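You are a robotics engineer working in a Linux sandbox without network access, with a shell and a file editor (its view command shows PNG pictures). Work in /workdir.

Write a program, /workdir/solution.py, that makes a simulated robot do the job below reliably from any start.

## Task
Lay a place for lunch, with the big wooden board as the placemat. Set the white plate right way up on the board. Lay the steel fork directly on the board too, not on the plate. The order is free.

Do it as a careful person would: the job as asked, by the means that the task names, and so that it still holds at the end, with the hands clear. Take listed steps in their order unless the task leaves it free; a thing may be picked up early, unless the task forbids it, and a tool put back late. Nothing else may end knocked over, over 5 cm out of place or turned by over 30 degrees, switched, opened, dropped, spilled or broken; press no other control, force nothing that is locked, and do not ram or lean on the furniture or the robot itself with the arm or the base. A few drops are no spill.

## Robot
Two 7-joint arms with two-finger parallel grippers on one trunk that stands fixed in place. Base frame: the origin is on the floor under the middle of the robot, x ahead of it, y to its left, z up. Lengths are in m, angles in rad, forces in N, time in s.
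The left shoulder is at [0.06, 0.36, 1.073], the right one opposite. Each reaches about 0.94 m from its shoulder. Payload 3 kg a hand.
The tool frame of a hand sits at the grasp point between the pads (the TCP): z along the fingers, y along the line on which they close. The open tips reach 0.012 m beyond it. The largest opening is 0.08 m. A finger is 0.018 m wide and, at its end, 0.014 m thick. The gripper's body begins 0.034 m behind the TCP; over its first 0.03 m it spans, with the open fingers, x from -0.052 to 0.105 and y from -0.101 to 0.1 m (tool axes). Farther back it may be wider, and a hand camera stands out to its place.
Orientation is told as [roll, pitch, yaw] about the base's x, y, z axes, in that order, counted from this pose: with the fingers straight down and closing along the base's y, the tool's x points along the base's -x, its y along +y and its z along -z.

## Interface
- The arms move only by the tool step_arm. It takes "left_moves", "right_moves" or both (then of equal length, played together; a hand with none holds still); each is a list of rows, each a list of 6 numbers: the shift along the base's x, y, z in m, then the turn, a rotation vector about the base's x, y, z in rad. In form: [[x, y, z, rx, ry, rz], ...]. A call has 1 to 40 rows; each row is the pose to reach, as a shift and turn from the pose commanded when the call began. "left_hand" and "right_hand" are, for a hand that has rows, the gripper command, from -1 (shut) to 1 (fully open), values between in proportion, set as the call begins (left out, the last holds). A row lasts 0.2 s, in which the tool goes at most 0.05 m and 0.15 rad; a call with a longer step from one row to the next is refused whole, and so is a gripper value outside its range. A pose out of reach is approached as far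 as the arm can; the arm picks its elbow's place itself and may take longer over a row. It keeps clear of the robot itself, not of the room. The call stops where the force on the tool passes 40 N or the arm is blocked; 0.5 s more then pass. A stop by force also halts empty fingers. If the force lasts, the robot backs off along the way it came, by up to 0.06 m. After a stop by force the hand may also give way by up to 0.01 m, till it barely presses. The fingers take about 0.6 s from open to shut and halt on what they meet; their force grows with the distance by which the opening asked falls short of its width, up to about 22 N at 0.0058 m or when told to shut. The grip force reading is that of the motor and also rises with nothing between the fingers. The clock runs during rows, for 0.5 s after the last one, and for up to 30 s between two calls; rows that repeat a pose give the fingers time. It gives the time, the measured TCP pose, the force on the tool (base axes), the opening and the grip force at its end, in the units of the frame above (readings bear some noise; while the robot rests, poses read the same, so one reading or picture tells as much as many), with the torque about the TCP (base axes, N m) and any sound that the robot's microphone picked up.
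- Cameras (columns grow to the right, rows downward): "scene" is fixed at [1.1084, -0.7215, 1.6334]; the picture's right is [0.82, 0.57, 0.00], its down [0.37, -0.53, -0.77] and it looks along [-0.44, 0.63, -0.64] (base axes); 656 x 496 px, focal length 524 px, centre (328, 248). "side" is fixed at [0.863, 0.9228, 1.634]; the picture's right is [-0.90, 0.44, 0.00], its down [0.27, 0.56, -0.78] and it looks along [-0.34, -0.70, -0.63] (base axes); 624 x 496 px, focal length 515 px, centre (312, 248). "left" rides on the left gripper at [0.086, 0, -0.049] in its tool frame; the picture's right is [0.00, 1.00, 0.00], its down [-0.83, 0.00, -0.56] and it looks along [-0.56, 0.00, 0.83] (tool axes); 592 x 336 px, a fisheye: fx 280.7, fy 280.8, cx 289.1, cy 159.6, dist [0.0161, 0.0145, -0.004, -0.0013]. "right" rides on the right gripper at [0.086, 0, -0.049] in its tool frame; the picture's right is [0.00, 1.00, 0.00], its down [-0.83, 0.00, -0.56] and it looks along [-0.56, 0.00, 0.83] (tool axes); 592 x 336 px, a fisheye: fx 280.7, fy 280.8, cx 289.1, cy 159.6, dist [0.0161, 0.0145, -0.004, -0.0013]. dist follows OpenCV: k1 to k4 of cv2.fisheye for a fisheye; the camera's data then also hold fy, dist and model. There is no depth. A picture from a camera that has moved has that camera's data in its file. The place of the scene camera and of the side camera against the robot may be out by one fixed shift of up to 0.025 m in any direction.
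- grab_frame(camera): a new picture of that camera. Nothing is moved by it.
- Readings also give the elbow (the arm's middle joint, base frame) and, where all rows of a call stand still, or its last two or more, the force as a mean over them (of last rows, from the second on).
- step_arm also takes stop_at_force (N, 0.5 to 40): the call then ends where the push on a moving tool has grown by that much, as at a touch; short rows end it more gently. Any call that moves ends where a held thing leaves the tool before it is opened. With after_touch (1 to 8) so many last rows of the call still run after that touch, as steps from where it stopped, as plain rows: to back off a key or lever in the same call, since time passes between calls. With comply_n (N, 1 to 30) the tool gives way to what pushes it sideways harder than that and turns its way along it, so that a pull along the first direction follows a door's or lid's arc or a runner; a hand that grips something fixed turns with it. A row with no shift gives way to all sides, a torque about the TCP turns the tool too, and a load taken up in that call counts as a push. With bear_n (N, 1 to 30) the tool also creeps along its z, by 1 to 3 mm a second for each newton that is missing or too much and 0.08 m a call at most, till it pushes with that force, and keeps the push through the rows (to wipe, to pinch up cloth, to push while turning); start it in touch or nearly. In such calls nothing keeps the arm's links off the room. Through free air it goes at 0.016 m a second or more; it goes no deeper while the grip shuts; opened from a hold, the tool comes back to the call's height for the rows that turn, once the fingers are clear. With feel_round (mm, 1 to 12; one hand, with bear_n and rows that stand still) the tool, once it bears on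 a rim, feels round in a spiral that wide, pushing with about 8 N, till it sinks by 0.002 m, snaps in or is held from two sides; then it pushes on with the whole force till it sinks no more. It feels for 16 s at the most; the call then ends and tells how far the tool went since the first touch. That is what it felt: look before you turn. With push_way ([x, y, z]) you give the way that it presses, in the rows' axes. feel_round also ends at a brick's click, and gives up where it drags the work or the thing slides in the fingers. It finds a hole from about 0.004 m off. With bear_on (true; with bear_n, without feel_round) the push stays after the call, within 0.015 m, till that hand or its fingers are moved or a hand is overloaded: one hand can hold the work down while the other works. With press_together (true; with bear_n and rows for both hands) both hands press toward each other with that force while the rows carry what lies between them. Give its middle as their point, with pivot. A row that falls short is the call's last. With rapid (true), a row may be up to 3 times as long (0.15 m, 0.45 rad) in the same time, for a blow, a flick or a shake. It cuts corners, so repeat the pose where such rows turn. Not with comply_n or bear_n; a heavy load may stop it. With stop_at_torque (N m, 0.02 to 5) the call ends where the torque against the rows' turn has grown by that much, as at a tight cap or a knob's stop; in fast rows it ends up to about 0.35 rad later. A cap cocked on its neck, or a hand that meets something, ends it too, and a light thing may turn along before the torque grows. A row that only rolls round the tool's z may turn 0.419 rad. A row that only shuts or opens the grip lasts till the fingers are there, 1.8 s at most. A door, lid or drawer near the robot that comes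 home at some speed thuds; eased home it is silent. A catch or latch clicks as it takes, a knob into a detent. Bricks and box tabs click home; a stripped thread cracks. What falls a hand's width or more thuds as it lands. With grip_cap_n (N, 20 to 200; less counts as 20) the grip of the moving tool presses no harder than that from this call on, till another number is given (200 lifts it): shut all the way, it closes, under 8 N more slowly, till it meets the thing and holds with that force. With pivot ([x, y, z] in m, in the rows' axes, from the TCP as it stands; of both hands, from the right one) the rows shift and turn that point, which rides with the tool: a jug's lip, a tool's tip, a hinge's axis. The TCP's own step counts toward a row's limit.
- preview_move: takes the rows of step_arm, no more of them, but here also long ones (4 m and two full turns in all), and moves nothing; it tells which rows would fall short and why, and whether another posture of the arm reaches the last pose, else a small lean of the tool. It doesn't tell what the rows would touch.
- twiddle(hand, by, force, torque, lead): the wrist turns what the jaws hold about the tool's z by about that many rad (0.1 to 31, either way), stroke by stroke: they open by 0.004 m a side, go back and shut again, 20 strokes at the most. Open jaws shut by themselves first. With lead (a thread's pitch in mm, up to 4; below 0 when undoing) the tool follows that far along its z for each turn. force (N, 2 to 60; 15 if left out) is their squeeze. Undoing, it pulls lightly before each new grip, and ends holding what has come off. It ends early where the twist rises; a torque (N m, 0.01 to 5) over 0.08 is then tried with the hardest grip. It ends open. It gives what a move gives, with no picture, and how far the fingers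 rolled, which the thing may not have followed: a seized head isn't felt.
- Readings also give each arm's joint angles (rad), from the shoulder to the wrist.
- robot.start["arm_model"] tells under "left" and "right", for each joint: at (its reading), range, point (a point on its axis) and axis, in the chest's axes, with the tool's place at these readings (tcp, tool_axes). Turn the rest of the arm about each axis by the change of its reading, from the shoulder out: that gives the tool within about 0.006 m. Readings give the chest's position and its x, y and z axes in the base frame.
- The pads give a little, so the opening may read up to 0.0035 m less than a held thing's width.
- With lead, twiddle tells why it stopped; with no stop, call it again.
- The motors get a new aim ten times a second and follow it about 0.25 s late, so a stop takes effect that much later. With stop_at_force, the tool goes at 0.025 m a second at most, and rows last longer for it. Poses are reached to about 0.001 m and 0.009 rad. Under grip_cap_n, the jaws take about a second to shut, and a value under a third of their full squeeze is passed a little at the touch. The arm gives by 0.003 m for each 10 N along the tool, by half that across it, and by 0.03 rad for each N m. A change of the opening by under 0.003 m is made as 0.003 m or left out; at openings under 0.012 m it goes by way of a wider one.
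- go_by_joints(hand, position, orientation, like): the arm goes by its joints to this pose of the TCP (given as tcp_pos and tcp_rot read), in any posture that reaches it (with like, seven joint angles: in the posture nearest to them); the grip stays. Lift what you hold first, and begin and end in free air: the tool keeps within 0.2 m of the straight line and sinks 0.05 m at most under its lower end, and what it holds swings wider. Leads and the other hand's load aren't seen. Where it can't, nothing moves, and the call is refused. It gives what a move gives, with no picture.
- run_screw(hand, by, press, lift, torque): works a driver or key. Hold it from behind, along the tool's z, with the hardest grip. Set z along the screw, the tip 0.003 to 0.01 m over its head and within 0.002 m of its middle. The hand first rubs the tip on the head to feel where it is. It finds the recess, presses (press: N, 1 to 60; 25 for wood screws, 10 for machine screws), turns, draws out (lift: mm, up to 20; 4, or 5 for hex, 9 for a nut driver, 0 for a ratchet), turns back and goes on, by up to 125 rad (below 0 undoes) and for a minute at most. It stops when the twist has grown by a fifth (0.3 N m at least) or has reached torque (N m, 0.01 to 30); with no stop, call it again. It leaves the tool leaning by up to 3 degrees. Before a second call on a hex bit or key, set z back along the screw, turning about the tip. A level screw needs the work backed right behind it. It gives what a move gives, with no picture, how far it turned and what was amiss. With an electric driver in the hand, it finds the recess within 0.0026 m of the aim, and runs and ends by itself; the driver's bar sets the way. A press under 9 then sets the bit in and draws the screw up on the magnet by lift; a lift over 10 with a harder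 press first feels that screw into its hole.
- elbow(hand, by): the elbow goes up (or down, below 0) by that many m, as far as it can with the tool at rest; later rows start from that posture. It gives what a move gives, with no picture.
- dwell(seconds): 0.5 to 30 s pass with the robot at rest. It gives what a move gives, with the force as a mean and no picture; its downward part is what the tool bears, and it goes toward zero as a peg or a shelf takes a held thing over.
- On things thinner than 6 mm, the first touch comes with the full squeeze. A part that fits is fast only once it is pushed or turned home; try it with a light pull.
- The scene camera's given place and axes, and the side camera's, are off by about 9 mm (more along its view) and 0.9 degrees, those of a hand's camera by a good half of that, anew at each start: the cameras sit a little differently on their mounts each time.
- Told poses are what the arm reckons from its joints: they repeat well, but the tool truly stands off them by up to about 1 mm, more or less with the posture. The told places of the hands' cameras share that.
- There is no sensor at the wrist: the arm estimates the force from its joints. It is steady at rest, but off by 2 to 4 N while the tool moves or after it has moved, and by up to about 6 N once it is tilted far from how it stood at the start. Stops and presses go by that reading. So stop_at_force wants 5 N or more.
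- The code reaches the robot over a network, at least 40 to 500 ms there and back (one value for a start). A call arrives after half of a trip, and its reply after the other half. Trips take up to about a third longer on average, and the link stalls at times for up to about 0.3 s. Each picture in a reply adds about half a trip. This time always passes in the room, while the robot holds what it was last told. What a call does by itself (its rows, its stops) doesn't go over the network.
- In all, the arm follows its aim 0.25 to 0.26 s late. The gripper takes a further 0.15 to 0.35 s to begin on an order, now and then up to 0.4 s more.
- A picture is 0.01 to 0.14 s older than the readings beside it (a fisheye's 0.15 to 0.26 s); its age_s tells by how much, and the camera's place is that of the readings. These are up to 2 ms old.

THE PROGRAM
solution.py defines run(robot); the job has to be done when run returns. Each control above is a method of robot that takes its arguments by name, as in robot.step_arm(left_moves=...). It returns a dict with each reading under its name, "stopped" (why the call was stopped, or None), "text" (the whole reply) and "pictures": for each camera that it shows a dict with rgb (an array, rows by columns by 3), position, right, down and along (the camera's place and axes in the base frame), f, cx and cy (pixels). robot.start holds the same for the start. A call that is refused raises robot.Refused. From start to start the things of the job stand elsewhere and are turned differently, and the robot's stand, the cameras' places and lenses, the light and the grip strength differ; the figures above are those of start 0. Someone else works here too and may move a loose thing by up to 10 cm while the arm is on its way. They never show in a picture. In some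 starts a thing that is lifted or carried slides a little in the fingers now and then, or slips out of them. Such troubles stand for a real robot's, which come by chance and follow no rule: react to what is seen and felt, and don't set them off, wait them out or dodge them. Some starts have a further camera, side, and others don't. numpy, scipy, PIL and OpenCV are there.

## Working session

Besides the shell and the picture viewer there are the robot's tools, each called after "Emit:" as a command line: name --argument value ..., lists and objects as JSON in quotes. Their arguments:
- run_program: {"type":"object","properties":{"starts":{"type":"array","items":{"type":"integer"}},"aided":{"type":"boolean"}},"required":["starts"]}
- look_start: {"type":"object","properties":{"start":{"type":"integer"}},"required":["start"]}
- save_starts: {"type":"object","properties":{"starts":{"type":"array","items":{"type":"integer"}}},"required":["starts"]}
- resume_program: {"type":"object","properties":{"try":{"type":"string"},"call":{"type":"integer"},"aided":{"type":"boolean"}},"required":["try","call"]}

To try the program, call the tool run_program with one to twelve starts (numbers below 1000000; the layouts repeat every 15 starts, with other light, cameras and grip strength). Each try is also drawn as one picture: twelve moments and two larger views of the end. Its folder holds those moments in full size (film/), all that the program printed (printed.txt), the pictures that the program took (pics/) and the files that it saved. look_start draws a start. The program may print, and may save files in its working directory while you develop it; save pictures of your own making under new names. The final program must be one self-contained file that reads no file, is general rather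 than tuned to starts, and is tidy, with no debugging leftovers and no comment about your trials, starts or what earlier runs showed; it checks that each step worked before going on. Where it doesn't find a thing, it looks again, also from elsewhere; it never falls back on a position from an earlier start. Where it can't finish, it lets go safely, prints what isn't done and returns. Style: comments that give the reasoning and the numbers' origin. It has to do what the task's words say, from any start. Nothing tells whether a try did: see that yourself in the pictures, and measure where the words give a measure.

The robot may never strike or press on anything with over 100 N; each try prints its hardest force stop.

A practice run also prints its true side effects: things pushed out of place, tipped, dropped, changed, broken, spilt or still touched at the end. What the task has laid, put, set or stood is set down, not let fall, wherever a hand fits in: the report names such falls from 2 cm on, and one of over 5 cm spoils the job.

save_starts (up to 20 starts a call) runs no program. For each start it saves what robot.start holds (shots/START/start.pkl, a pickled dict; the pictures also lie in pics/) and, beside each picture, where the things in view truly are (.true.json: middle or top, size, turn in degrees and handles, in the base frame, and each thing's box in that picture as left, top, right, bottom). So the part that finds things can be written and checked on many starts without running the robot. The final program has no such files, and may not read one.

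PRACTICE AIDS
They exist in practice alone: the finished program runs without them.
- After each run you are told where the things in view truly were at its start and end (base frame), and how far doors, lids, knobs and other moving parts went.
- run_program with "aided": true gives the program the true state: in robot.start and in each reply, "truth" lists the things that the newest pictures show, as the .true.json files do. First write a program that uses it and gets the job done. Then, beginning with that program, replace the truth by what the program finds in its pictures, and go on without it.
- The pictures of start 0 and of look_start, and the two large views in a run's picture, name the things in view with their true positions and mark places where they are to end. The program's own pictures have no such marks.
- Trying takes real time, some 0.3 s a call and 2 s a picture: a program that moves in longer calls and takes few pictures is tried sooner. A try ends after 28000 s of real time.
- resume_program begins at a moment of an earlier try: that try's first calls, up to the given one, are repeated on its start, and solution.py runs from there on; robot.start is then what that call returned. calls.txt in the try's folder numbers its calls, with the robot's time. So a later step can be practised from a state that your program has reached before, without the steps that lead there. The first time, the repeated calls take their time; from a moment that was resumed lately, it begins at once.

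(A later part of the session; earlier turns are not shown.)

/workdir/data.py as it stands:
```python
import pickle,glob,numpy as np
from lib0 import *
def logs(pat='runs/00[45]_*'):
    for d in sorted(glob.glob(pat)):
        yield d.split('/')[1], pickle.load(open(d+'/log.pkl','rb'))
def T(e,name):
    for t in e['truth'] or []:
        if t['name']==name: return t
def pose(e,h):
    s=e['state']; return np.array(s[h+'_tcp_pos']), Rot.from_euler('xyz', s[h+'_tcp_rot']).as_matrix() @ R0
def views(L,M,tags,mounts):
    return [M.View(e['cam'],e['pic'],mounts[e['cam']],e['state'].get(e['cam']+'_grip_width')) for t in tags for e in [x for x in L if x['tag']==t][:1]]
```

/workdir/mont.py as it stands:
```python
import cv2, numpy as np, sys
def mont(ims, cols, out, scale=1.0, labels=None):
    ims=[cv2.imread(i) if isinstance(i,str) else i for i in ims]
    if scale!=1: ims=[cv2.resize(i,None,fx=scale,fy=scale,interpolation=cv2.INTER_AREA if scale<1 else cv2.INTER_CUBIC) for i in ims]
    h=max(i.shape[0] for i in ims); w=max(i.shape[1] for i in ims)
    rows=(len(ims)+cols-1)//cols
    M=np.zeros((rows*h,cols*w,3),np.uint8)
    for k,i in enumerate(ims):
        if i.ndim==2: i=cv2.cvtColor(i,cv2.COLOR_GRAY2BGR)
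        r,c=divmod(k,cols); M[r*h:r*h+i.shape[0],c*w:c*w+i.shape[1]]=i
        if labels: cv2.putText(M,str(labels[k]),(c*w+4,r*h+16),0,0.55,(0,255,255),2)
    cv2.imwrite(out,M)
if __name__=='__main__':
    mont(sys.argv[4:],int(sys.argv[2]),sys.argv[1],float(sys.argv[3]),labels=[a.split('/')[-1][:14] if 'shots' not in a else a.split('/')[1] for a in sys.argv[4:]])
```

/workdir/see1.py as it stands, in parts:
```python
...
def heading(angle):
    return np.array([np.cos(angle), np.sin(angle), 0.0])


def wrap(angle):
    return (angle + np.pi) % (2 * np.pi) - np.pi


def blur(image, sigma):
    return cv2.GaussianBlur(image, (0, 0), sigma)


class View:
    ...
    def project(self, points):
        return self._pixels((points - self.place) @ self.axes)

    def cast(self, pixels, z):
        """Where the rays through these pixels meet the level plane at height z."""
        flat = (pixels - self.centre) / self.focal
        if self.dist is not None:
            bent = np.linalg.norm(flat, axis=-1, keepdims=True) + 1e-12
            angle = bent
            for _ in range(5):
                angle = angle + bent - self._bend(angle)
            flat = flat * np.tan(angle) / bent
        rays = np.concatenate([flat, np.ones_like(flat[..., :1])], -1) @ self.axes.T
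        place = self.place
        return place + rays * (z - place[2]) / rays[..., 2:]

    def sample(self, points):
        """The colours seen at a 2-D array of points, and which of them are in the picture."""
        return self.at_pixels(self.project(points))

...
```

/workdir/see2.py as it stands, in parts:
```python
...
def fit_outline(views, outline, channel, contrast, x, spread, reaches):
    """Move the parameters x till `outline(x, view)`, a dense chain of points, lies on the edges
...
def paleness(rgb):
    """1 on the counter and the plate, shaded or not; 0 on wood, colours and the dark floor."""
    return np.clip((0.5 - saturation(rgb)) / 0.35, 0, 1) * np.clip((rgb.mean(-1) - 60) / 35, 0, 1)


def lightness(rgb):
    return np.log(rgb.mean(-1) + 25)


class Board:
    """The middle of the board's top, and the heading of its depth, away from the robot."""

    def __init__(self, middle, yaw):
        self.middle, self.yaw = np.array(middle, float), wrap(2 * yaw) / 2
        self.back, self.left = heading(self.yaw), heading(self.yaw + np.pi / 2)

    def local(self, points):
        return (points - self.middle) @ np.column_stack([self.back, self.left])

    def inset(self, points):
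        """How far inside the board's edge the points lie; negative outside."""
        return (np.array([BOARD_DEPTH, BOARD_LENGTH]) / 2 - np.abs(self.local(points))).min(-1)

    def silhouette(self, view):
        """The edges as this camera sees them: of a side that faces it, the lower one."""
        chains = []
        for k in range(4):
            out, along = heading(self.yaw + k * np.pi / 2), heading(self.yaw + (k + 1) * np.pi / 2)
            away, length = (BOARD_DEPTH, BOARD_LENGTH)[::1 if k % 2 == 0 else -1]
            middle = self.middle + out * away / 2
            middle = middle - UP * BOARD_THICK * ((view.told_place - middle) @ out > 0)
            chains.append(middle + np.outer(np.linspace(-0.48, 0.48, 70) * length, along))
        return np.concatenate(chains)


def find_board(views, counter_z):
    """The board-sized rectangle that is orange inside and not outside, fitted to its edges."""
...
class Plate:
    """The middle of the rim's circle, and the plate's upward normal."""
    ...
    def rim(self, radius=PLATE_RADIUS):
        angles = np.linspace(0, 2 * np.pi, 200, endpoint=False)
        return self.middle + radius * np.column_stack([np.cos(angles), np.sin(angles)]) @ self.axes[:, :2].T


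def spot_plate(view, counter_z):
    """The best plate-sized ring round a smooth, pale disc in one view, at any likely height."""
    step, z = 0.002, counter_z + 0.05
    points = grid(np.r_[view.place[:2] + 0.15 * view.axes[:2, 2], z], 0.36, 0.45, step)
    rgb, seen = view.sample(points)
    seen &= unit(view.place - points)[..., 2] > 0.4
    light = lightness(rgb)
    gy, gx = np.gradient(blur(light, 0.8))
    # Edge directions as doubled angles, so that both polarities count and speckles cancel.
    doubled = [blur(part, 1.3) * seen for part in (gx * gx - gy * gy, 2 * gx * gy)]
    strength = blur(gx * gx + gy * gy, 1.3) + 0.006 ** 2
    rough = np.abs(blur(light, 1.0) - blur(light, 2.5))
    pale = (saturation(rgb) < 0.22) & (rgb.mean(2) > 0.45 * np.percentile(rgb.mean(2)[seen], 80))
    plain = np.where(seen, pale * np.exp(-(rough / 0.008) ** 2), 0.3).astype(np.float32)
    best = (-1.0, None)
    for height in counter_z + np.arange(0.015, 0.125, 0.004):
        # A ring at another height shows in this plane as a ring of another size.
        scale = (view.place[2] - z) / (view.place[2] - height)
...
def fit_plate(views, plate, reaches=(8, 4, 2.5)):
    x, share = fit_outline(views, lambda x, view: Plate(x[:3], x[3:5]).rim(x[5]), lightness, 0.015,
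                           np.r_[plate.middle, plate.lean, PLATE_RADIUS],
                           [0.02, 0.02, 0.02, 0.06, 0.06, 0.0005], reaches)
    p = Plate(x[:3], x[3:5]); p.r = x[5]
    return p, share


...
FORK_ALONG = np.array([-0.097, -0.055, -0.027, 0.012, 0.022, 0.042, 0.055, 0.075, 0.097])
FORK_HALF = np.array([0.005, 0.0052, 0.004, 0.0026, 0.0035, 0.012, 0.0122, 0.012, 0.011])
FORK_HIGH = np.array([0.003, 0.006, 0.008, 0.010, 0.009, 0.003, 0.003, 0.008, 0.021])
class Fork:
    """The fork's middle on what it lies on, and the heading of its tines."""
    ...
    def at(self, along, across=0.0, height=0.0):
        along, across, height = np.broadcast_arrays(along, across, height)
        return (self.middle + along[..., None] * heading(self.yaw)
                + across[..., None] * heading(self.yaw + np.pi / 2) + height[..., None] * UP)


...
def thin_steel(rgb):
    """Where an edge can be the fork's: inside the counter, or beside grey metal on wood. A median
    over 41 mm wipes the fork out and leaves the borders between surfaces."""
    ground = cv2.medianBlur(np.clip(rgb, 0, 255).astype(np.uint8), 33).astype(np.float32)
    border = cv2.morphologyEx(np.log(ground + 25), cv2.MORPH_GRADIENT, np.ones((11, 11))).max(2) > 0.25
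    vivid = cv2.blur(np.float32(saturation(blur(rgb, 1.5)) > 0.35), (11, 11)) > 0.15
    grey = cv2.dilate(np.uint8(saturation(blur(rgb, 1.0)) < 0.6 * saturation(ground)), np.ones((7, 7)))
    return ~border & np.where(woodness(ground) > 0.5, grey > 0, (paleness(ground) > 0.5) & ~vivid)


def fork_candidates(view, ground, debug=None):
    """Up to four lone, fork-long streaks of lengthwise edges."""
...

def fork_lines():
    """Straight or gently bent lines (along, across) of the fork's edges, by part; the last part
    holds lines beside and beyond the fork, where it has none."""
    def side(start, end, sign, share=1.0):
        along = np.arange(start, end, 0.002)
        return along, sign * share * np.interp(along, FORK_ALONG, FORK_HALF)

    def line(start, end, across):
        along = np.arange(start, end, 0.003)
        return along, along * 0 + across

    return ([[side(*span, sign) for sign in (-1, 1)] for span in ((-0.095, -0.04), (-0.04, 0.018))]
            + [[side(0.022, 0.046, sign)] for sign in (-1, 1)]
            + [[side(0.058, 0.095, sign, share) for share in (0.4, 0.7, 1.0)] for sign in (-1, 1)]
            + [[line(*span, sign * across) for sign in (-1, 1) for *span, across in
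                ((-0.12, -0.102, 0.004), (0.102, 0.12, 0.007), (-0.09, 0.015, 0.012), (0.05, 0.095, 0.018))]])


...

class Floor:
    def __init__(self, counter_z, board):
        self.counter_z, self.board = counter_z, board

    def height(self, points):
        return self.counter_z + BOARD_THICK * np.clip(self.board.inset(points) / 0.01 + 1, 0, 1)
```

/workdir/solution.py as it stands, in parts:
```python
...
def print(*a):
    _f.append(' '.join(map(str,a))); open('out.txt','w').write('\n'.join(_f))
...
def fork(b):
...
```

```bash
cd /workdir && python - <<'E'
s=open('see2.py').read()
i=s.index('def fork_lines'); j=s.index('class Floor')
s=s[:i]+'''def fork_template():
    """Weights for the two parts of an edge field, in 1 mm cells: the fork's edges part by part,
    and last the places beside and beyond it, where it has none."""
    along, across = np.mgrid[-120:121, -22:23] / 1000
    half = np.interp(along, FORK_ALONG, FORK_HALF)
    edge = np.maximum(1 - np.abs(np.abs(across) - half) / 0.0015, 0)
    slant = 2 * np.arctan(np.gradient(half, 0.001, axis=0)) * -np.sign(across)
    beyond = np.abs(across) - half
    shoulder = edge * (along > 0.022) * (along < 0.046)
    tines = (beyond < 0) & (along > 0.058) & (along < 0.095)
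    parts = [edge * (along > -0.095) * (along < -0.04), edge * (along >= -0.04) * (along < 0.018),
             shoulder * (across > 0), shoulder * (across < 0), tines * (across > 0.002), tines * (across < -0.002),
             ((beyond > 0.005) & (beyond < 0.01) & (np.abs(along) < 0.095)) | ((beyond < 0) & (np.abs(along) > 0.102))]
    return [np.float32(np.dstack([np.cos(slant), np.sin(slant)]) * (part / part.sum())[..., None]) for part in parts]


FORK_TEMPLATE = fork_template()


def fit_fork(view, fork, reach, swing):
    """The best fit of the fork's outline within `reach` along it and `swing` of its heading."""
    best = Fork(fork.middle, fork.yaw, -1.0)
    along, across = np.mgrid[-120 - reach:121 + reach, -34:35] / 1000
    for yaw in fork.yaw + np.arange(-swing, swing + 1e-6, 0.015):
        turned = Fork(fork.middle, yaw)
        rgb, seen = view.sample(turned.at(along, across, np.interp(along, FORK_ALONG, FORK_HIGH)))
        grey = lightness(rgb)
        # Soft shadows run beside the fork and would pass for tines: keep only fine detail.
        gy, gx = np.gradient(blur(grey, 0.6) - blur(grey, DOG))
        xx, yy, xy = (cv2.GaussianBlur(part, (0, 0), 0.7, sigmaY=SY) for part in (gx * gx, gy * gy, gx * gy))
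        field = np.dstack([xx - yy, 2 * xy]) * (seen / (xx + yy + FAINT ** 2))[..., None]
        *body, around = parts = [cv2.matchTemplate(np.float32(field), part, cv2.TM_CCORR) for part in FORK_TEMPLATE]
        score = (2 * np.mean(body, 0) + np.min(body, 0)) / 3 - np.maximum(around, 0)
        i, j = np.unravel_index(score.argmax(), score.shape)
        if score[i, j] > best.score:
            best = Fork(turned.at((i - reach) / 1000, (j - 12) / 1000), yaw, float(score[i, j]))
            best.parts = np.array(parts)[:, i, j]
    return best
FAINT, DOG, SY = 0.015, 1.6, 1.5

'''+s[j:]
open('see2.py','w').write(s)
E
cat > t4.py <<'E'
from data import *
import see2 as M, time, sys
mm=pickle.load(open('tmp/mounts.pkl','rb'))
D=[]
for n,L in logs():
    B=np.array(T(L[1],'large chopping board')['centre']); fl=M.Floor(0.91,M.Board([B[0],B[1],0.928],0))
    for t in('f_first','f_over','f_top','f_done'):
        for e in [e for e in L if e['tag']==t][:1]:
            f=T(e,'fork'); v=views(L,M,[t],mm[n])[0]
            if not f: continue
            tr=M.Fork(np.r_[f['centre'][:2],f['centre'][2]-0.011],np.radians(f['yaw']))
            if not v.sample(tr.at(np.array([[-0.09,0,0.09]]),0,0.01))[1].all(): continue
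            D.append((n[-3:]+t,v,tr,M.fork_candidates(v,fl)))
print(len(D))
for a in sys.argv[1:]:
    M.FAINT,M.DOG,M.SY=eval(a); R=[]; t0=time.time()
    for n,v,tr,C in D:
        F=[M.fit_fork(v,M.Fork(c.middle,c.yaw+d),30,0.12) for c in C[:3] for d in(0,np.pi)]
        good=[np.linalg.norm(c.middle[:2]-tr.middle[:2])<0.012 and abs(M.wrap(c.yaw-tr.yaw))<0.1 for c in F]
        R.append((max([c.score for c,g in zip(F,good) if g],default=0),max([c.score for c,g in zip(F,good) if not g],default=0)))
    R=np.array(R); d=R[:,0]-R[:,1]
    print(a,'%.1fs'%((time.time()-t0)/len(D)),'true',np.percentile(R[:,0],[0,10,50]).round(2),'false',np.percentile(R[:,1],[50,90,100]).round(2),'worst',[(D[i][0],*R[i].round(2).tolist()) for i in np.argsort(d)[:5]])
E
python t4.py 0.015,1.6,1.5 0.025,2.5,1.5 0.008,1.2,1.5
```

```text
58
0.015,1.6,1.5 1.6s true [0.17 0.44 0.64] false [0.24 0.33 0.49] worst [('111f_first', 0.17, 0.15), ('115f_first', 0.38, 0.31), ('109f_done', 0.61, 0.49), ('103f_over', 0.32, 0.19), ('117f_first', 0.3, 0.08)]
0.025,2.5,1.5 1.7s true [0.18 0.44 0.62] false [0.23 0.32 0.48] worst [('111f_first', 0.18, 0.14), ('115f_first', 0.35, 0.3), ('109f_done', 0.58, 0.48), ('103f_over', 0.34, 0.16), ('117f_first', 0.32, 0.1)]
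0.008,1.2,1.5 1.7s true [0.   0.4  0.66] false [0.25 0.35 0.7 ] worst [('100f_done', 0.0, 0.7), ('100f_over', 0.0, 0.55), ('111f_first', 0.18, 0.18), ('115f_first', 0.4, 0.32), ('103f_over', 0.32, 0.2)]
```

```bash
cd /workdir && sed -i 's/^FAINT, DOG, SY = .*/FAINT, DOG, SY = 0.02, 2.0, 1.5/' see2.py && cat > t3.py <<'E'
from data import *
import see2 as M, time
np.set_printoptions(precision=1)
mm=pickle.load(open('tmp/mounts.pkl','rb'))
def chroma(rgb): return (rgb[...,0]-rgb[...,2])/(rgb[...,0]+rgb[...,2]+40)
def logblue(rgb): return np.log(rgb[...,2]+25)
def diff(rgb): return (rgb[...,0]-rgb[...,2])/200
E={}
for n,L in logs():
    B=np.array(T(L[1],'large chopping board')['centre']); r='f_first' if n>'005' else 'f_over'
    for tags in(('board',r),('board',),(r,),('board2',)):
        V=views(L,M,tags,mm[n])
        for name,ch,c in(('pale',M.paleness,0.2),('chroma',chroma,0.08),('diff',diff,0.08)):
            x,sh=M.fit_outline(V,lambda x,view:M.Board([x[0],x[1],0.928],x[2]).silhouette(view),ch,c,[B[0]+0.006,B[1]-0.006,0.02],[0.02,0.02,0.05],(12,6,3))
            E.setdefault((tags[0][0]+tags[-1][-1]+str(len(tags)) if tags[-1]!=r else 'r'+str(len(tags)),name),[]).append(np.r_[(x[:2]-B[:2])*1000,np.degrees(x[2]),sh*10])
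    b=M.find_board(views(L,M,('board',r,'p_over'),mm[n]),0.91); print(n[-3:],(b.middle-B)[:2]*1000,np.round(b.q,2),end='; ')
print()
for k,v in E.items():
    v=np.array(v); print(k,'mean',v.mean(0),'sd',v.std(0),'max',np.abs(v).max(0)[:3],'min share',v[:,3].min().round(1))
E
python t3.py
```

```text
100 [-6.9  4.5] [1.2 0.7]; 101 [-3.4 -1.3] [1.3 0.8]; 102 [-2.6  0.8] [1.3 0.5]; 103 [-3.9 -0.3] [1.3 0.8]; 104 [-6.1 -1.5] [1.4 0.6]; 105 [-4.7 -1. ] [1.3 0.6]; 106 [-1.8 -2.3] [1.4 0.8]; 107 [-2.2 -2.7] [1.4 0.8]; 108 [-6.2 -3.4] [1.4 0.6]; 109 [-5.1 -0.8] [1.4 0.7]; 110 [-3.8 -1. ] [1.4 0.8]; 111 [-0.9 -0.5] [1.4 0.8]; 112 [-2.8  0.7] [1.4 0.9]; 113 [-1.  -0.2] [1.4 0.7]; 114 [-4.6  1.7] [1.2 0.8]; 115 [-4.3 -1.7] [1.3 0.7]; 116 [-2.  -0.9] [1.4 0.8]; 117 [-2.7  1.2] [1.3 0.6]; 
('r2', 'pale') mean [-2.6  0.7  0.1  7.4] sd [2.1 2.  0.3 1.3] max [7.6 5.8 0.6] min share 4.5
('r2', 'chroma') mean [-2.7  0.5  0.2  7.9] sd [2.  1.7 0.3 1.1] max [10.1  5.1  0.9] min share 5.2
('r2', 'diff') mean [-1.4  0.5  0.2  7.8] sd [1.2 1.5 0.3 1.6] max [3.8 4.3 1.1] min share 4.6
('bd1', 'pale') mean [-3.4 -1.7  0.1  7.4] sd [1.8 0.8 0.3 0.7] max [5.7 3.4 0.7] min share 6.4
('bd1', 'chroma') mean [-2.7 -1.8  0.1  7.7] sd [3.1 0.9 0.2 1. ] max [13.2  3.6  0.4] min share 5.5
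('bd1', 'diff') mean [ 0.5 -1.1  0.1  8.6] sd [1.7 0.8 0.1 1.8] max [3.8 2.5 0.4] min share 5.5
('r1', 'pale') mean [-2.1  0.9  0.   8.7] sd [2.3 3.1 0.3 1.3] max [ 8.3 10.3  0.7] min share 6.1
('r1', 'chroma') mean [-3.4  1.5  0.5  9.4] sd [2.7 1.4 0.2 1.1] max [10.4  5.8  1.1] min share 5.6
('r1', 'diff') mean [-2.4  1.9  0.4  9.3] sd [2.6 2.2 0.2 1.3] max [9.4 9.3 0.9] min share 5.3
('b21', 'pale') mean [-3.6 -1.6  0.   7.3] sd [1.2 0.9 0.2 0.4] max [5.3 2.7 0.6] min share 6.6
('b21', 'chroma') mean [-2.5 -1.8  0.   7.5] sd [2.9 1.  0.2 0.8] max [13.2  3.2  0.5] min share 5.5
('b21', 'diff') mean [-0.7 -0.9 -0.   8.2] sd [1.8 0.9 0.1 1.6] max [3.9 2.4 0.3] min share 5.5
```

```bash
cd /workdir && cat > t9.py <<'E'
from data import *
import see2 as M, time
from mont import mont
np.set_printoptions(precision=0)
mm=pickle.load(open('tmp/mounts.pkl','rb')); rng=np.random.default_rng(0); ims=[]
for n,L in logs():
    o=n[-3:]
    s,p=M.spot_plate(views(L,M,['p_top'],mm[n])[0],0.91); p,sh=M.fit_plate(views(L,M,['p_top','p_side1'],mm[n]),p)
    P=np.array(T([e for e in L if e['tag']=='p_top'][0],'side plate')['centre'])+[0,0,0.01]; o+=f' {(p.middle-P)*1000} {sh:.2f}'
    for t in('p_side2','p_in'):
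        V=views(L,M,[t],mm[n]); o+=' |'
        for d in(0,0.02,0.04,0.07):
            a=rng.uniform(0,7); q=M.Plate(p.middle+d*M.heading(a),p.lean)
            x,sh=M.fit_outline(V,lambda x,view:M.Plate(x,q.lean).rim(),M.lightness,0.015,q.middle,[0.004,0.004,0.002],(8,4,2.5))
            o+=f' {np.linalg.norm(x-q.middle)*1000:.0f}/{sh:.2f}'
        if n[-3:] in('101','107','111','115'):
            im=np.clip(V[0].rgb,0,255).astype(np.uint8)[...,::-1].copy()
            for u in V[0].project(p.rim())[::3]: cv2.circle(im,tuple(u.astype(int).tolist()),1,(0,0,255),-1)
            ims.append(im)
    print(o)
mont(ims,4,'tmp/a.png',0.8)
for n,L in logs():
    F=[T(e,'fork') for e in L if T(e,'fork') and e['tag'] in('f_over','f_top','f_low','f_shut','f_lost')]; B=np.array(T(L[1],'large chopping board')['centre'])
    o=[];last=None
    for f in F:
        h=np.array(f['handles'][0])
        if last is None or np.linalg.norm(h-last)>0.01: o.append(f"{(h-B)[:2]*1000} yaw {f['yaw']:.0f} tilt {f['tilt']:.0f} d {np.linalg.norm((h-B)[:2]-[0.23,-0.365]):.3f}"); last=h
    if len(o)>1 or n[-3:]=='113': print(n[-3:],' -> '.join(o))
E
python t9.py
```

```text
100 [ 0. -1. -1.] 1.00 | 1/0.86 6/0.59 6/0.83 8/0.51 | 2/0.94 6/0.81 2/0.56 0/0.59
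101 [ 1. -0.  1.] 1.00 | 0/0.89 8/0.72 5/0.61 7/0.39 | 1/0.95 5/0.80 2/0.29 4/0.38
102 [ 2. -1. -1.] 0.95 | 1/0.99 3/0.60 7/0.59 5/0.61 | 2/0.90 6/0.71 4/0.46 1/0.37
103 [-1.  1.  0.] 0.93 | 1/0.92 5/0.82 2/0.46 2/0.40 | 1/0.98 7/0.53 8/0.67 4/0.94
104 [-1. -0. -1.] 0.94 | 1/1.00 8/0.49 4/0.50 3/0.37 | 2/1.00 9/0.29 1/0.91 4/0.90
105 [0. 0. 1.] 1.00 | 0/0.85 8/0.83 1/0.51 3/0.47 | 1/0.89 5/0.96 4/0.53 2/0.46
106 [ 1. -3.  0.] 0.93 | 2/1.00 13/0.65 7/0.45 2/0.36 | 2/1.00 4/0.74 4/0.47 2/0.46
107 [ 1. -3.  1.] 0.91 | 2/0.98 15/0.80 8/0.35 4/0.28 | 2/0.94 8/0.73 3/0.45 8/0.53
108 [ 1. -2. -1.] 0.96 | 2/0.99 8/0.59 1/0.35 2/0.24 | 2/0.96 7/0.88 4/0.55 3/0.75
109 [-1.  2.  0.] 0.95 | 2/0.94 8/0.75 6/0.51 3/0.71 | 2/0.94 2/0.81 2/0.90 5/0.55
110 [-0.  0.  0.] 0.88 | 0/1.00 4/0.41 4/0.40 3/0.34 | 0/1.00 10/0.38 2/0.45 4/0.50
111 [-0.  1.  0.] 0.96 | 1/0.94 6/0.49 6/0.81 2/0.38 | 2/0.93 10/0.76 2/0.74 2/0.42
112 [ 1. -1. -0.] 0.93 | 1/0.84 13/0.82 8/0.29 2/0.41 | 1/0.85 16/0.82 6/0.31 1/0.40
113 [ 1. -1.  1.] 0.98 | 1/0.97 4/0.69 8/0.58 3/0.54 | 4/0.92 6/0.66 0/0.57 3/0.74
114 [-1.  2.  0.] 0.97 | 1/0.93 7/0.73 4/0.54 4/0.46 | 2/0.90 3/0.67 1/0.37 2/0.51
115 [-0. -1.  0.] 0.92 | 2/1.00 4/0.83 5/0.41 2/0.52 | 2/0.90 7/0.53 1/0.99 1/0.46
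116 [ 1. -1.  1.] 0.94 | 1/0.85 6/0.61 5/0.43 2/0.52 | 2/0.89 3/0.51 2/0.47 6/0.89
117 [ 1. -2.  0.] 0.97 | 2/0.99 6/0.45 2/0.31 3/0.48 | 2/0.96 3/0.55 6/0.40 1/0.52
107 [ 102. -421.] yaw -65 tilt 0 d 0.140 -> [  46. -302.] yaw -37 tilt 0 d 0.194
108 [ -45. -472.] yaw 61 tilt 0 d 0.295 -> [ -39. -405.] yaw 62 tilt 0 d 0.272 -> [ -38. -388.] yaw 63 tilt 0 d 0.269
112 [  96. -468.] yaw 125 tilt 0 d 0.169 -> [ 111. -379.] yaw 121 tilt 0 d 0.120
113 [ 136. -317.] yaw -125 tilt 0 d 0.106 -> [  70. -323.] yaw -131 tilt 0 d 0.165
115 [  29. -356.] yaw -1 tilt 0 d 0.201 -> [  -7. -403.] yaw -6 tilt 0 d 0.240
117 [  70. -410.] yaw -114 tilt 0 d 0.166 -> [  32. -468.] yaw -114 tilt 0 d 0.223
```

View /workdir/tmp/a.png

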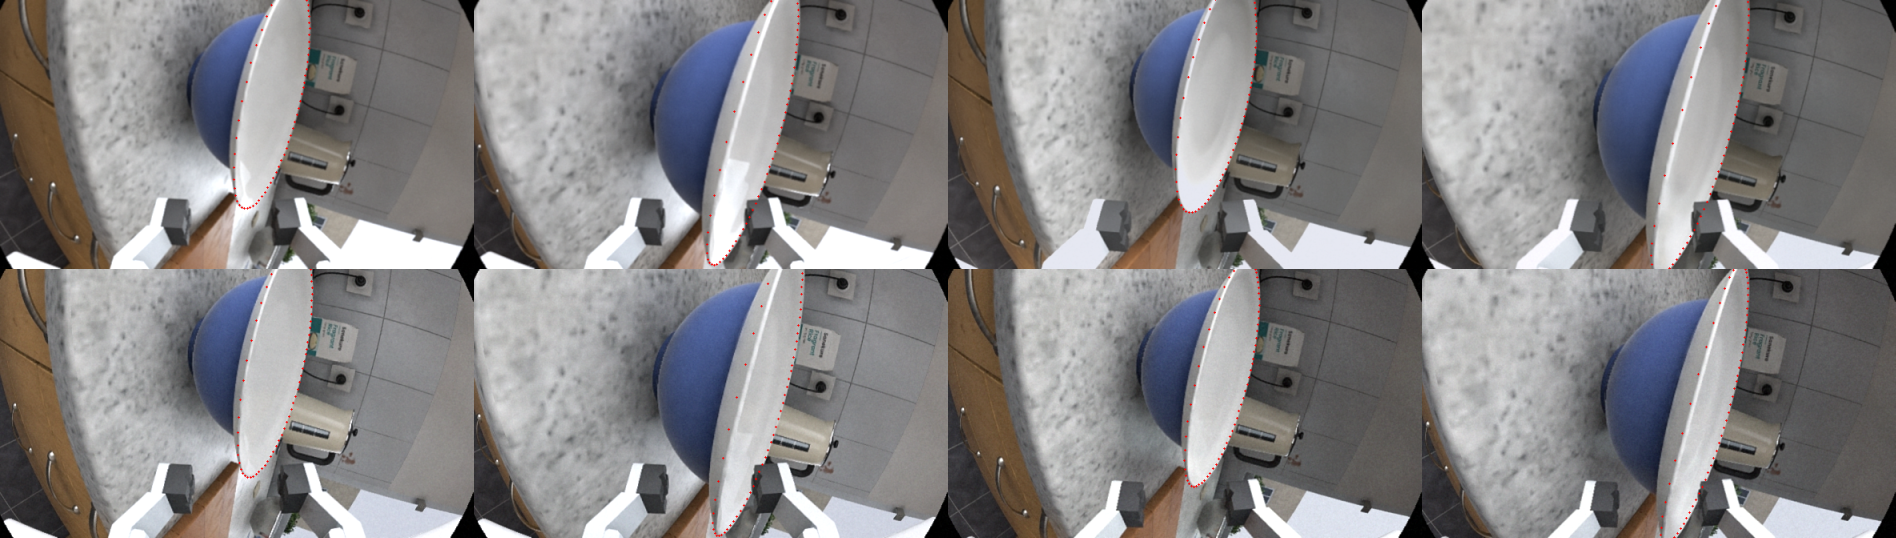

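```bash
cd /workdir && cat runs/005_*/out.txt | grep -o "stop .*" | sed 's/[0-9.]\+/N/g' | sort | uniq -c | sort -rn | head; grep -h -i "reach" runs/00[23]*/printed.txt | head -5; python - <<'E'
import pickle
S=pickle.load(open('shots/2/start.pkl','rb')); print([k for k in S]); print(S['arm_model']['left']); print({k:v for k,v in S['pictures']['left'].items() if k!='rgb'})
import json
for t in json.load(open('shots/8/pics/000_scene.true.json'))['things']: print(t)
E
sed -n 1,45p runs/005_start113/out.txt | cut -c1-200
```

```text
    333 stop  
     13 stop stopped in row N (right hand): the force on the tool changed by as much as was asked; the 
     12 stop stopped in row N (right hand): the force on the tool changed by as much as was asked; the  
      9 stop stopped in row N (left hand): the force on the tool changed by as much as was asked; the c 
      1 stop stopped in row N (right hand): the held thing left the tool; the commanded pose is now the 
right hand out of reach, approached as far as the arm can: row 9 (row 9: the arm is stretched; short by 0.025 m and 0.017 rad)
1 every row is in reach dict_keys(['stopped', 'text', 'every row is in reach', 'truth', 'pictures'])
-1 every row is in reach dict_keys(['stopped', 'text', 'every row is in reach', 'truth', 'pictures'])
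['stopped', 'text', 'clock', 'left_tcp_pos', 'left_tcp_rot', 'left_wrist_force', 'left_ft_torque', 'left_grip_width', 'left_grasp_force', 'left_joint angles', 'left_elbow', 'right_tcp_pos', 'right_tcp_rot', 'right_wrist_force', 'right_ft_torque', 'right_grip_width', 'right_grasp_force', 'right_joint angles', 'right_elbow', 'chest position', 'chest axes', 'pictures', 'arm_model']
{'at': [0.36879, -0.18169, 0.09407, 1.95529, 0.01745, 1.36694, 0.4578], 'range': [[-2.86234, 2.86234], [-1.72788, 1.72788], [-2.86234, 2.86234], [0.10472, 3.03687], [-2.86234, 2.86234], [-0.57596, 3.12414], [-3.64774, 2.07694]], 'point': [[0.06, 0.36, 0.0], [0.06, 0.36, 0.0], [0.0067, 0.3806, 0.3108], [0.0793, 0.3442, 0.3256], [0.431, 0.1694, 0.3288], [0.431, 0.1694, 0.3288], [0.5099, 0.1304, 0.2218]], 'axis': [[0.0, 0.0, -1.0], [0.3605, 0.9328, 0.0], [0.1685, -0.0651, -0.9835], [0.4451, 0.8953, 0.017], [-0.8785, 0.4329, 0.2022], [0.442, 0.897, -0.0001], [-0.0001, 0.0002, 1.0]], 'slides': [False, False, False, False, False, False, False], 'tcp': [0.5099, 0.1304, 0.1218], 'tool_axes': [[-1.0, -0.0001, -0.0001], [-0.0001, 1.0, -0.0002], [0.0001, -0.0002, -1.0]]}
{'position': array([0.4241, 0.1298, 1.2432]), 'right': array([-1.e-04,  1.e+00, -6.e-04]), 'down': array([8.263e-01, 3.000e-04, 5.632e-01]), 'along': array([ 5.632e-01, -4.000e-04, -8.263e-01]), 'f': 280.7, 'cx': 289.1, 'cy': 159.6, 'fy': 280.8, 'dist': array([ 0.0161,  0.0145, -0.004 , -0.0013]), 'model': 'fisheye', 'age_s': 0.254}
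{'name': 'side plate', 'centre': [0.77, 0.4, 0.982], 'size': [0.2, 0.197, 0.02], 'yaw': 180.0, 'tilt': 0, 'foot_top_z': [0.972, 0.992], 'box': [310, 331, 415, 430]}
{'name': 'large chopping board', 'centre': [0.72, -0.035, 0.919], 'size': [0.455, 0.018, 0.282], 'yaw': -90.0, 'tilt': 90, 'foot_top_z': [0.91, 0.928], 'box': [191, 147, 384, 333]}
{'name': 'fork', 'centre': [0.84, -0.374, 0.921], 'size': [0.195, 0.025, 0.022], 'yaw': -125.0, 'tilt': 0, 'foot_top_z': [0.91, 0.932], 'handles': [[0.856, -0.352, 0.917]], 'box': [171, 128, 193, 188]}
{'name': 'cereal bowl', 'centre': [0.77, 0.4, 0.944], 'size': [0.15, 0.148, 0.068], 'yaw': 180.0, 'tilt': 0, 'foot_top_z': [0.91, 0.978]}
t=2.0 right [0.6698, -0.3652, 1.1995] [0.002, 0.152, 0.002] F [-0.8, -1.0, 0.4] T [0.09, -0.18, -0.16] w 0.0799 0.0 stop  
  see f_first []
t=4.3 left [0.64, 0.0851, 1.2] [0.002, 0.201, -0.302] F [-1.3, -0.7, 1.1] T [0.04, -0.04, -0.11] w 0.0799 0.2 stop  
  see board []
t=7.2 left [0.67, 0.3698, 1.1924] [0.0, 0.098, 0.005] F [-0.8, -1.5, 1.1] T [-0.02, -0.08, -0.04] w 0.0799 0.0 stop  
  see p_over []
t=10.4 left [0.7303, 0.4605, 1.1418] [-0.005, -0.002, -1.203] F [-0.4, -1.2, -0.4] T [0.14, 0.03, -0.12] w 0.0799 0.1 stop  
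  see p_top []
t=13.9 left [0.637, 0.3729, 1.1189] [1.08, 0.0, -1.37] F [1.5, 0.1, -0.6] T [0.17, 0.18, -0.08] w 0.0401 0.0 stop  
  see p_side1 []
[-0.428, -0.124, 0.305, 2.227, -2.276, 0.066, 0.775]
t=15.8 left [0.6437, 0.3742, 1.0078] [1.086, -0.002, -1.372] F [2.0, -1.5, 0.7] T [0.3, 0.39, 0.11] w 0.0401 0.1 stop  
  see p_side2 []
t=17.8 left [0.6818, 0.3825, 0.9852] [1.084, -0.002, -1.37] F [1.4, -0.1, -0.1] T [0.23, 0.12, -0.13] w 0.0401 0.0 stop  
  see p_in []
[-0.415, 0.211, 0.367, 2.164, -2.646, 0.347, 1.101]
t=20.7 left [0.6825, 0.3826, 0.9877] [1.096, 0.003, -1.371] F [2.5, -0.6, 3.5] T [0.47, -0.1, -0.19] w 0.0044 40.0 stop  
t=23.2 left [0.6807, 0.3822, 1.0453] [1.079, 0.002, -1.37] F [1.6, -0.3, -2.7] T [0.15, 0.58, -0.13] w 0.0037 39.9 stop  
  see p_lift [('side plate', [0.768, 0.401, 1.033], -178.0, 4)]
t=26.4 left [0.6425, 0.1886, 1.0456] [1.087, -0.004, -1.566] F [2.0, 0.6, -3.3] T [0.28, 0.74, -0.14] w 0.0041 39.6 stop  
  see p_mid [('side plate', [0.732, 0.191, 1.034], 170.0, 4)]
t=29.8 left [0.603, -0.0049, 1.0058] [1.084, 0.003, -1.572] F [2.5, -0.7, -2.6] T [0.13, 0.79, -0.06] w 0.0041 39.5 stop  
  see p_above [('side plate', [0.692, -0.004, 0.994], 170.0, 4)]
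  see r_above []
  see s_above []
t=32.7 left [0.6027, -0.0049, 0.9708] [1.077, 0.002, -1.571] F [2.4, 0.2, -3.4] T [0.19, 0.57, -0.09] w 0.0041 40.3 stop  
  see p_low [('side plate', [0.692, -0.004, 0.959], 170.0, 5)]
t=35.5 left [0.6025, -0.005, 0.9485] [1.105, 0.002, -1.571] F [1.8, -1.3, -0.7] T [0.14, 0.17, 0.11] w 0.0037 39.5 stop stopped in row 9 (left hand): the force on the tool changed by as much as was as
t=37.4 left [0.6046, -0.0051, 0.9537] [1.077, 0.002, -1.571] F [-0.4, -0.5, 1.7] T [0.14, 0.44, -0.05] w 0.016 0.2 stop  
t=39.9 left [0.5454, -0.0048, 0.9536] [1.081, 0.002, -1.571] F [1.4, 0.1, 0.3] T [0.35, 0.28, -0.03] w 0.016 0.0 stop  
  see p_out [('side plate', [0.691, -0.003, 0.938], 170.0, 0)]
t=41.7 left [0.5456, -0.0051, 1.1035] [1.077, 0.002, -1.573] F [2.5, -1.1, -0.5] T [0.29, 0.26, 0.03] w 0.0792 0.0 stop  
t=45.4 left [0.6401, 0.0854, 1.1999] [0.003, 0.197, -0.3] F [0.2, -2.1, 0.2] T [0.09, 0.04, -0.09] w 0.0792 0.1 stop  
  see board2 []
  see board2 []
t=48.9 left [0.4496, 0.4199, 1.1999] [-0.006, 0.002, 0.003] F [-0.7, -1.3, 1.3] T [0.18, -0.1, -0.13] w 0.0792 0.0 stop  
t=50.8 right [0.7403, -0.4561, 1.13] [0.002, 0.002, 0.602] F [0.3, -0.3, -0.7] T [0.07, -0.05, -0.16] w 0.0799 0.0 stop  
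  see f_over []
t=53.4 right [0.8473, -0.3572, 1.0348] [0.0, 0.0, 0.937] F [0.5, -0.1, -1.7] T [0.09, -0.12, -0.07] w 0.0479 0.0 stop  
  see f_top []
t=55.2 right [0.8562, -0.3519, 0.9597] [0.0, 0.0, 0.937] F [-0.6, -1.0, -1.3] T [0.04, -0.07, -0.18] w 0.0479 0.2 stop  
  see f_low [('fork', [0.772, -0.379, 0.921], -131.0, 0)]
t=56.6 right [0.854, -0.3522, 1.0058] [0.0, -0.002, 0.937] F [0.2, 0.8, -0.6] T [-0.05, -0.11, -0.14] w 0.0479 0.0 stop  
t=58.5 right [0.7894, -0.3578, 1.0309] [-0.002, -0.002, 0.831] F [0.6, -1.0, -2.8] T [0.11, 0.04, -0.31] w 0.0479 0.1 stop  
  see f_top []
```

```bash
cd /workdir && cp solution.py tmp/aided_solution.py && cat > main.py <<'E'
"""Lay a place for lunch: the white plate and the steel fork go onto the big wooden board.

The hand cameras are first calibrated on the counter's speckles, and the board is measured. The
plate is pinched at its rim from the side, the fork at its handle from above, and each is lowered
until it touches. Every step is checked by a picture or by the grip's width and, if it failed,
begun again with a fresh look. Lengths are in m, angles in rad, forces in N.
"""
import itertools

import cv2
import numpy as np
from scipy.optimize import least_squares
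from scipy.spatial.transform import Rotation

UP = np.array([0.0, 0.0, 1.0])

# The robot, from its description, in the tool's axes.
FINGERS_DOWN = np.diag([-1.0, 1.0, -1.0])
CAMERA_PLACE = np.array([0.086, 0.0, -0.049])
CAMERA_AXES = np.array([[0.0, -0.83, -0.56], [1.0, 0.0, 0.0], [0.0, -0.56, 0.83]])
FULL_OPENING, FINGER_TIP, FINGER_THICK = 0.08, 0.012, 0.014

# The things, measured in close pictures.
BOARD_LENGTH, BOARD_DEPTH, BOARD_THICK = 0.455, 0.282, 0.018
PLATE_RADIUS, PLATE_HEIGHT = 0.0995, 0.020
TIMER_HEIGHT = 0.057
# Along the fork, from its middle towards the tines: its half width, and the height of its top.
FORK_ALONG = np.array([-0.097, -0.055, -0.027, 0.012, 0.022, 0.042, 0.055, 0.075, 0.097])
FORK_HALF = np.array([0.005, 0.0052, 0.004, 0.0026, 0.0035, 0.012, 0.0122, 0.012, 0.011])
FORK_HIGH = np.array([0.003, 0.006, 0.008, 0.010, 0.009, 0.003, 0.003, 0.008, 0.021])


class Trouble(Exception):
    """Something that the program cannot put right."""


# ---------------------------------------------------------------- geometry

def turn(vector):
    return Rotation.from_rotvec(vector).as_matrix()


def unit(v):
    return v / np.linalg.norm(v, axis=-1, keepdims=True)


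def heading(angle):
    return np.array([np.cos(angle), np.sin(angle), 0.0])


def wrap(angle):
    return (angle + np.pi) % (2 * np.pi) - np.pi


def hand_axes(twist, lean=(0.0, 0.0, 0.0)):
    """Fingers down, twisted about the vertical, then leant by a level rotation vector."""
    return turn(lean) @ turn(twist * UP) @ FINGERS_DOWN


def grid(middle, half_x, half_y, step):
    """A level lattice of points round `middle`; its rows follow each other along x."""
    x, y = (np.arange(-round(half / step), round(half / step) + 1) * step for half in (half_x, half_y))
    return np.asarray(middle) + x[:, None, None] * heading(0) + y[None, :, None] * heading(np.pi / 2)


# ---------------------------------------------------------------- pictures

def blur(image, sigma):
    return cv2.GaussianBlur(image, (0, 0), sigma)


def saturation(rgb):
    return (rgb.max(-1) - rgb.min(-1)) / (rgb.max(-1) + 10)


def lightness(rgb):
    return np.log(rgb.mean(-1) + 25)


def warmth(rgb):
    """Red over blue. Being linear, it keeps a blurred edge of the wood in its place."""
    return (rgb[..., 0] - rgb[..., 2]) / 200


def woodness(rgb):
    """1 on wood, whose red exceeds its blue by over a quarter of their sum; 0 on grey things."""
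    return np.clip((rgb[..., 0] - rgb[..., 2]) / (rgb[..., 0] + rgb[..., 2] + 15) / 0.22 - 0.2, 0, 1)


def paleness(rgb):
    """1 on the counter and the plate, shaded or not; 0 on wood, colours and the dark floor."""
    return np.clip((0.5 - saturation(rgb)) / 0.35, 0, 1) * np.clip((rgb.mean(-1) - 60) / 35, 0, 1)


def edge_field(channels, sigma, faint):
    """Edge directions as doubled angles, so that both polarities count and speckles cancel.
    The two parts have length 1 on a clean edge and fade out where the slope is below `faint`."""
    down, right = np.gradient(np.atleast_3d(channels), axis=(0, 1))
    rr, dd, rd = (cv2.GaussianBlur((a * b).mean(2), (0, 0), sigma[1], sigmaY=sigma[0])
                  for a, b in ((right, right), (down, down), (right, down)))
    return np.float32(np.dstack([rr - dd, 2 * rd]) / (rr + dd + faint ** 2)[..., None])


class View:
    """A hand camera's picture. `mount` is that camera's error on its mount (shift and turn in its
    own axes), shared by all its pictures, so that a better estimate improves them all."""

    def __init__(self, picture, mount, opening):
        self.mount = mount
        self.rgb = np.asarray(picture["rgb"], np.float32)[..., :3]
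        self.told_place = np.array(picture["position"], float)
        axes = np.column_stack([picture[key] for key in ("right", "down", "along")])
        self.told_axes = Rotation.from_matrix(axes).as_matrix()
        self.focal = np.array([picture["f"], picture["fy"]])
        self.centre = np.array([picture["cx"], picture["cy"]])
        self.dist = picture["dist"]
        self.clear = self._unhidden(opening)
        self._balance()

    def _unhidden(self, opening):
        """All but the lens's black corners and the fingers, with room for the mount's error."""
        clear = cv2.erode(np.uint8(self.rgb.max(2) >= 4), np.ones((9, 9)))
        outline = [(-0.004, 0.017), (0.019, 0.017), (0.021, -0.004), (0.034, -0.018),
                   (0.034, -0.045), (0.004, -0.045), (-0.004, -0.012)]
        for side in (-1, 1):
            finger = [(x, side * (opening / 2 + y), z) for x in (-0.014, 0.014) for y, z in outline]
            pixels = self._pixels((np.array(finger) - CAMERA_PLACE) @ CAMERA_AXES)
            cv2.fillConvexPoly(clear, cv2.convexHull(pixels.astype(np.int32)), 0)
        return clear

    def _balance(self):
        """Take cast and exposure out: the palest unclipped pixels are counter or plate, and
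        are made a grey of 200."""
        pixels = self.rgb[self.clear > 0][::7]
        pixels = pixels[pixels.max(1) < np.percentile(pixels.max(1), 99.5) - 6]
        if len(pixels) > 100:
            white = np.median(pixels[pixels.min(1) >= np.percentile(pixels.min(1), 85)], 0) + 1
            self.rgb = self.rgb * np.float32(200 / white)

    def _bend(self, angle):
        k, square = self.dist, angle * angle
        return angle * (1 + square * (k[0] + square * (k[1] + square * (k[2] + square * k[3]))))

    def _pixels(self, local):
        off = np.hypot(local[..., :1], local[..., 1:2]) + 1e-12
        angle = np.minimum(np.arctan2(off, local[..., 2:]), 1.5)
        return self.centre + self.focal * local[..., :2] * (self._bend(angle) / off)

    @property
    def place(self):
        return self.told_place + self.told_axes @ self.mount[:3]

    @property
    def axes(self):
        return self.told_axes @ turn(self.mount[3:])

    def project(self, points):
        return self._pixels((points - self.place) @ self.axes)

    def cast(self, pixels, z):
        """Where the rays through these pixels meet the level plane at height z."""
        flat = (pixels - self.centre) / self.focal
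        angle = bent = np.linalg.norm(flat, axis=-1, keepdims=True) + 1e-12
        for _ in range(5):
            angle = angle + bent - self._bend(angle)
        rays = np.concatenate([flat * np.sin(angle) / bent, np.cos(angle)], -1) @ self.axes.T
        return self.place + rays * (z - self.place[2]) / rays[..., 2:]

    def at_pixels(self, pixels):
        """The colours at a 2-D array of pixels, and which of them show the room."""
        pixels = np.float32(pixels)
        colours = cv2.remap(self.rgb, pixels, None, cv2.INTER_LINEAR, None, cv2.BORDER_REPLICATE)
        return colours, cv2.remap(self.clear, pixels, None, cv2.INTER_NEAREST) > 0

    def sample(self, points, steep=0.4):
        """The same at points of the room. Flat rays smear what they show, so they don't count."""
        colours, seen = self.at_pixels(self.project(points))
        return colours, seen & (unit(self.place - points)[..., 2] > steep)


def fit_outline(views, outline, channel, contrast, start, spread, reaches):
    """Move the parameters from `start` till `outline(parameters, view)`, a dense chain of points,
    lies on the edges that `channel` shows within ever fewer pixels. Returns the parameters and
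    the share of those edges that the chain meets; chance alone gives about half."""
    x = start = np.array(start, float)
    for reach in reaches:
        offsets = np.arange(-reach - 1, reach + 1.1, 0.5)
        found = []
        for view in views:
            chain = view.project(outline(x, view))
            normals = unit(np.gradient(chain, axis=0)[:, ::-1] * [1, -1] + 1e-9)
            rgb, seen = view.at_pixels(chain[:, None] + offsets[:, None] * normals[:, None])
            # Averaging along the chain keeps the outline and wipes out the counter's speckles.
            strips = cv2.GaussianBlur(channel(rgb), (0, 0), 1.0, sigmaY=3.0)
            slope = np.abs(strips[:, 4:] - strips[:, :-4])
            edge = chain + offsets[2:-2][slope.argmax(1), None] * normals
            seen = seen.all(1) & (slope.max(1) > contrast)
            found.append((view, edge[seen], normals[seen], seen))

        def misses(x):
            return np.concatenate([((view.project(outline(x, view)[seen]) - edge) * normals).sum(1)
                                   for view, edge, normals, seen in found])

        if len(misses(x)) < 40:
            return x, 0.0
        for tolerance in (reach, reach / 2, reach / 4):
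            weight = 1 / (1 + (misses(x) / max(tolerance, 0.8)) ** 2)
            x = least_squares(lambda x: np.r_[misses(x) * weight / 3, (x - start) / spread], x,
                              x_scale=spread).x
    return x, float(np.mean(np.abs(misses(x)) < 1.3))


# ---------------------------------------------------------------- calibration

def match_speckles(a, b, z, reach):
    """Pixels of two views that show the same spots of the counter, whose height is about z."""
    step, half = 0.0012, 14
    points = grid((a.cast(a.centre, z) + b.cast(b.centre, z)) / 2, 0.3, 0.36, step)
    maps, usable = [], True
    for view in (a, b):
        rgb, seen = view.sample(points, 0.45)
        grey = rgb.mean(2)
        maps.append(blur(grey, 1.0) - blur(grey, 4.0))
        usable = usable & seen & (saturation(rgb) < 0.3) & (grey > 50)
    usable = cv2.erode(np.uint8(usable), np.ones((2 * half + 1,) * 2))
    wide = half + round(reach / step)
    in_a, in_b = [], []
    for i, j in itertools.product(*(range(wide, n - wide, 16) for n in usable.shape)):
        if not usable[i, j]:
            continue
        patch = maps[0][i - half:i + half + 1, j - half:j + half + 1]
        fit = cv2.matchTemplate(maps[1][i - wide:i + wide + 1, j - wide:j + wide + 1], patch,
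                                cv2.TM_CCOEFF_NORMED)
        r, c = np.unravel_index(fit.argmax(), fit.shape)
        if fit[r, c] < 0.6 or min(r, c) < 1 or max(r, c) > len(fit) - 2:
            continue
        lines = np.array([fit[r - 1:r + 2, c], fit[r, c - 1:c + 2]])
        bend = 2 * lines[:, 1] - lines[:, 0] - lines[:, 2]
        if bend.min() < 0.03:  # an edge, which slides along itself
            continue
        shift = np.array([r, c]) + (lines[:, 2] - lines[:, 0]) / (2 * bend) - (wide - half)
        in_a.append(points[i, j])
        in_b.append(points[i, j] + np.r_[shift * step, 0])
    return [(a, b, a.project(np.array(in_a)), b.project(np.array(in_b)))] if len(in_a) >= 8 else []


def fit_mount(matches, mount, z):
    """Set `mount` so that matched pixels meet on one level plane near z. Returns that plane's
    height and the number of matches that agree. The spreads are the cameras' stated errors."""
    if not matches:
        return z, 0
    spread = np.r_[[0.004] * 3, [0.007] * 3, 0.02]

    def misses(x):
        mount[:] = x[:6]
        return np.concatenate([(a.cast(in_a, z + x[6]) - b.cast(in_b, z + x[6]))[:, :2]
                               for a, b, in_a, in_b in matches])

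    x = np.r_[mount, 0.0]
    for tolerance in (0.006, 0.003, 0.0015, 0.001, 0.001):
        weight = 1 / (1 + (misses(x) ** 2).sum(1, keepdims=True) / tolerance ** 2)
        x = least_squares(lambda x: np.r_[(misses(x) * weight).ravel() / 0.003, x / spread], x,
                          x_scale=spread).x
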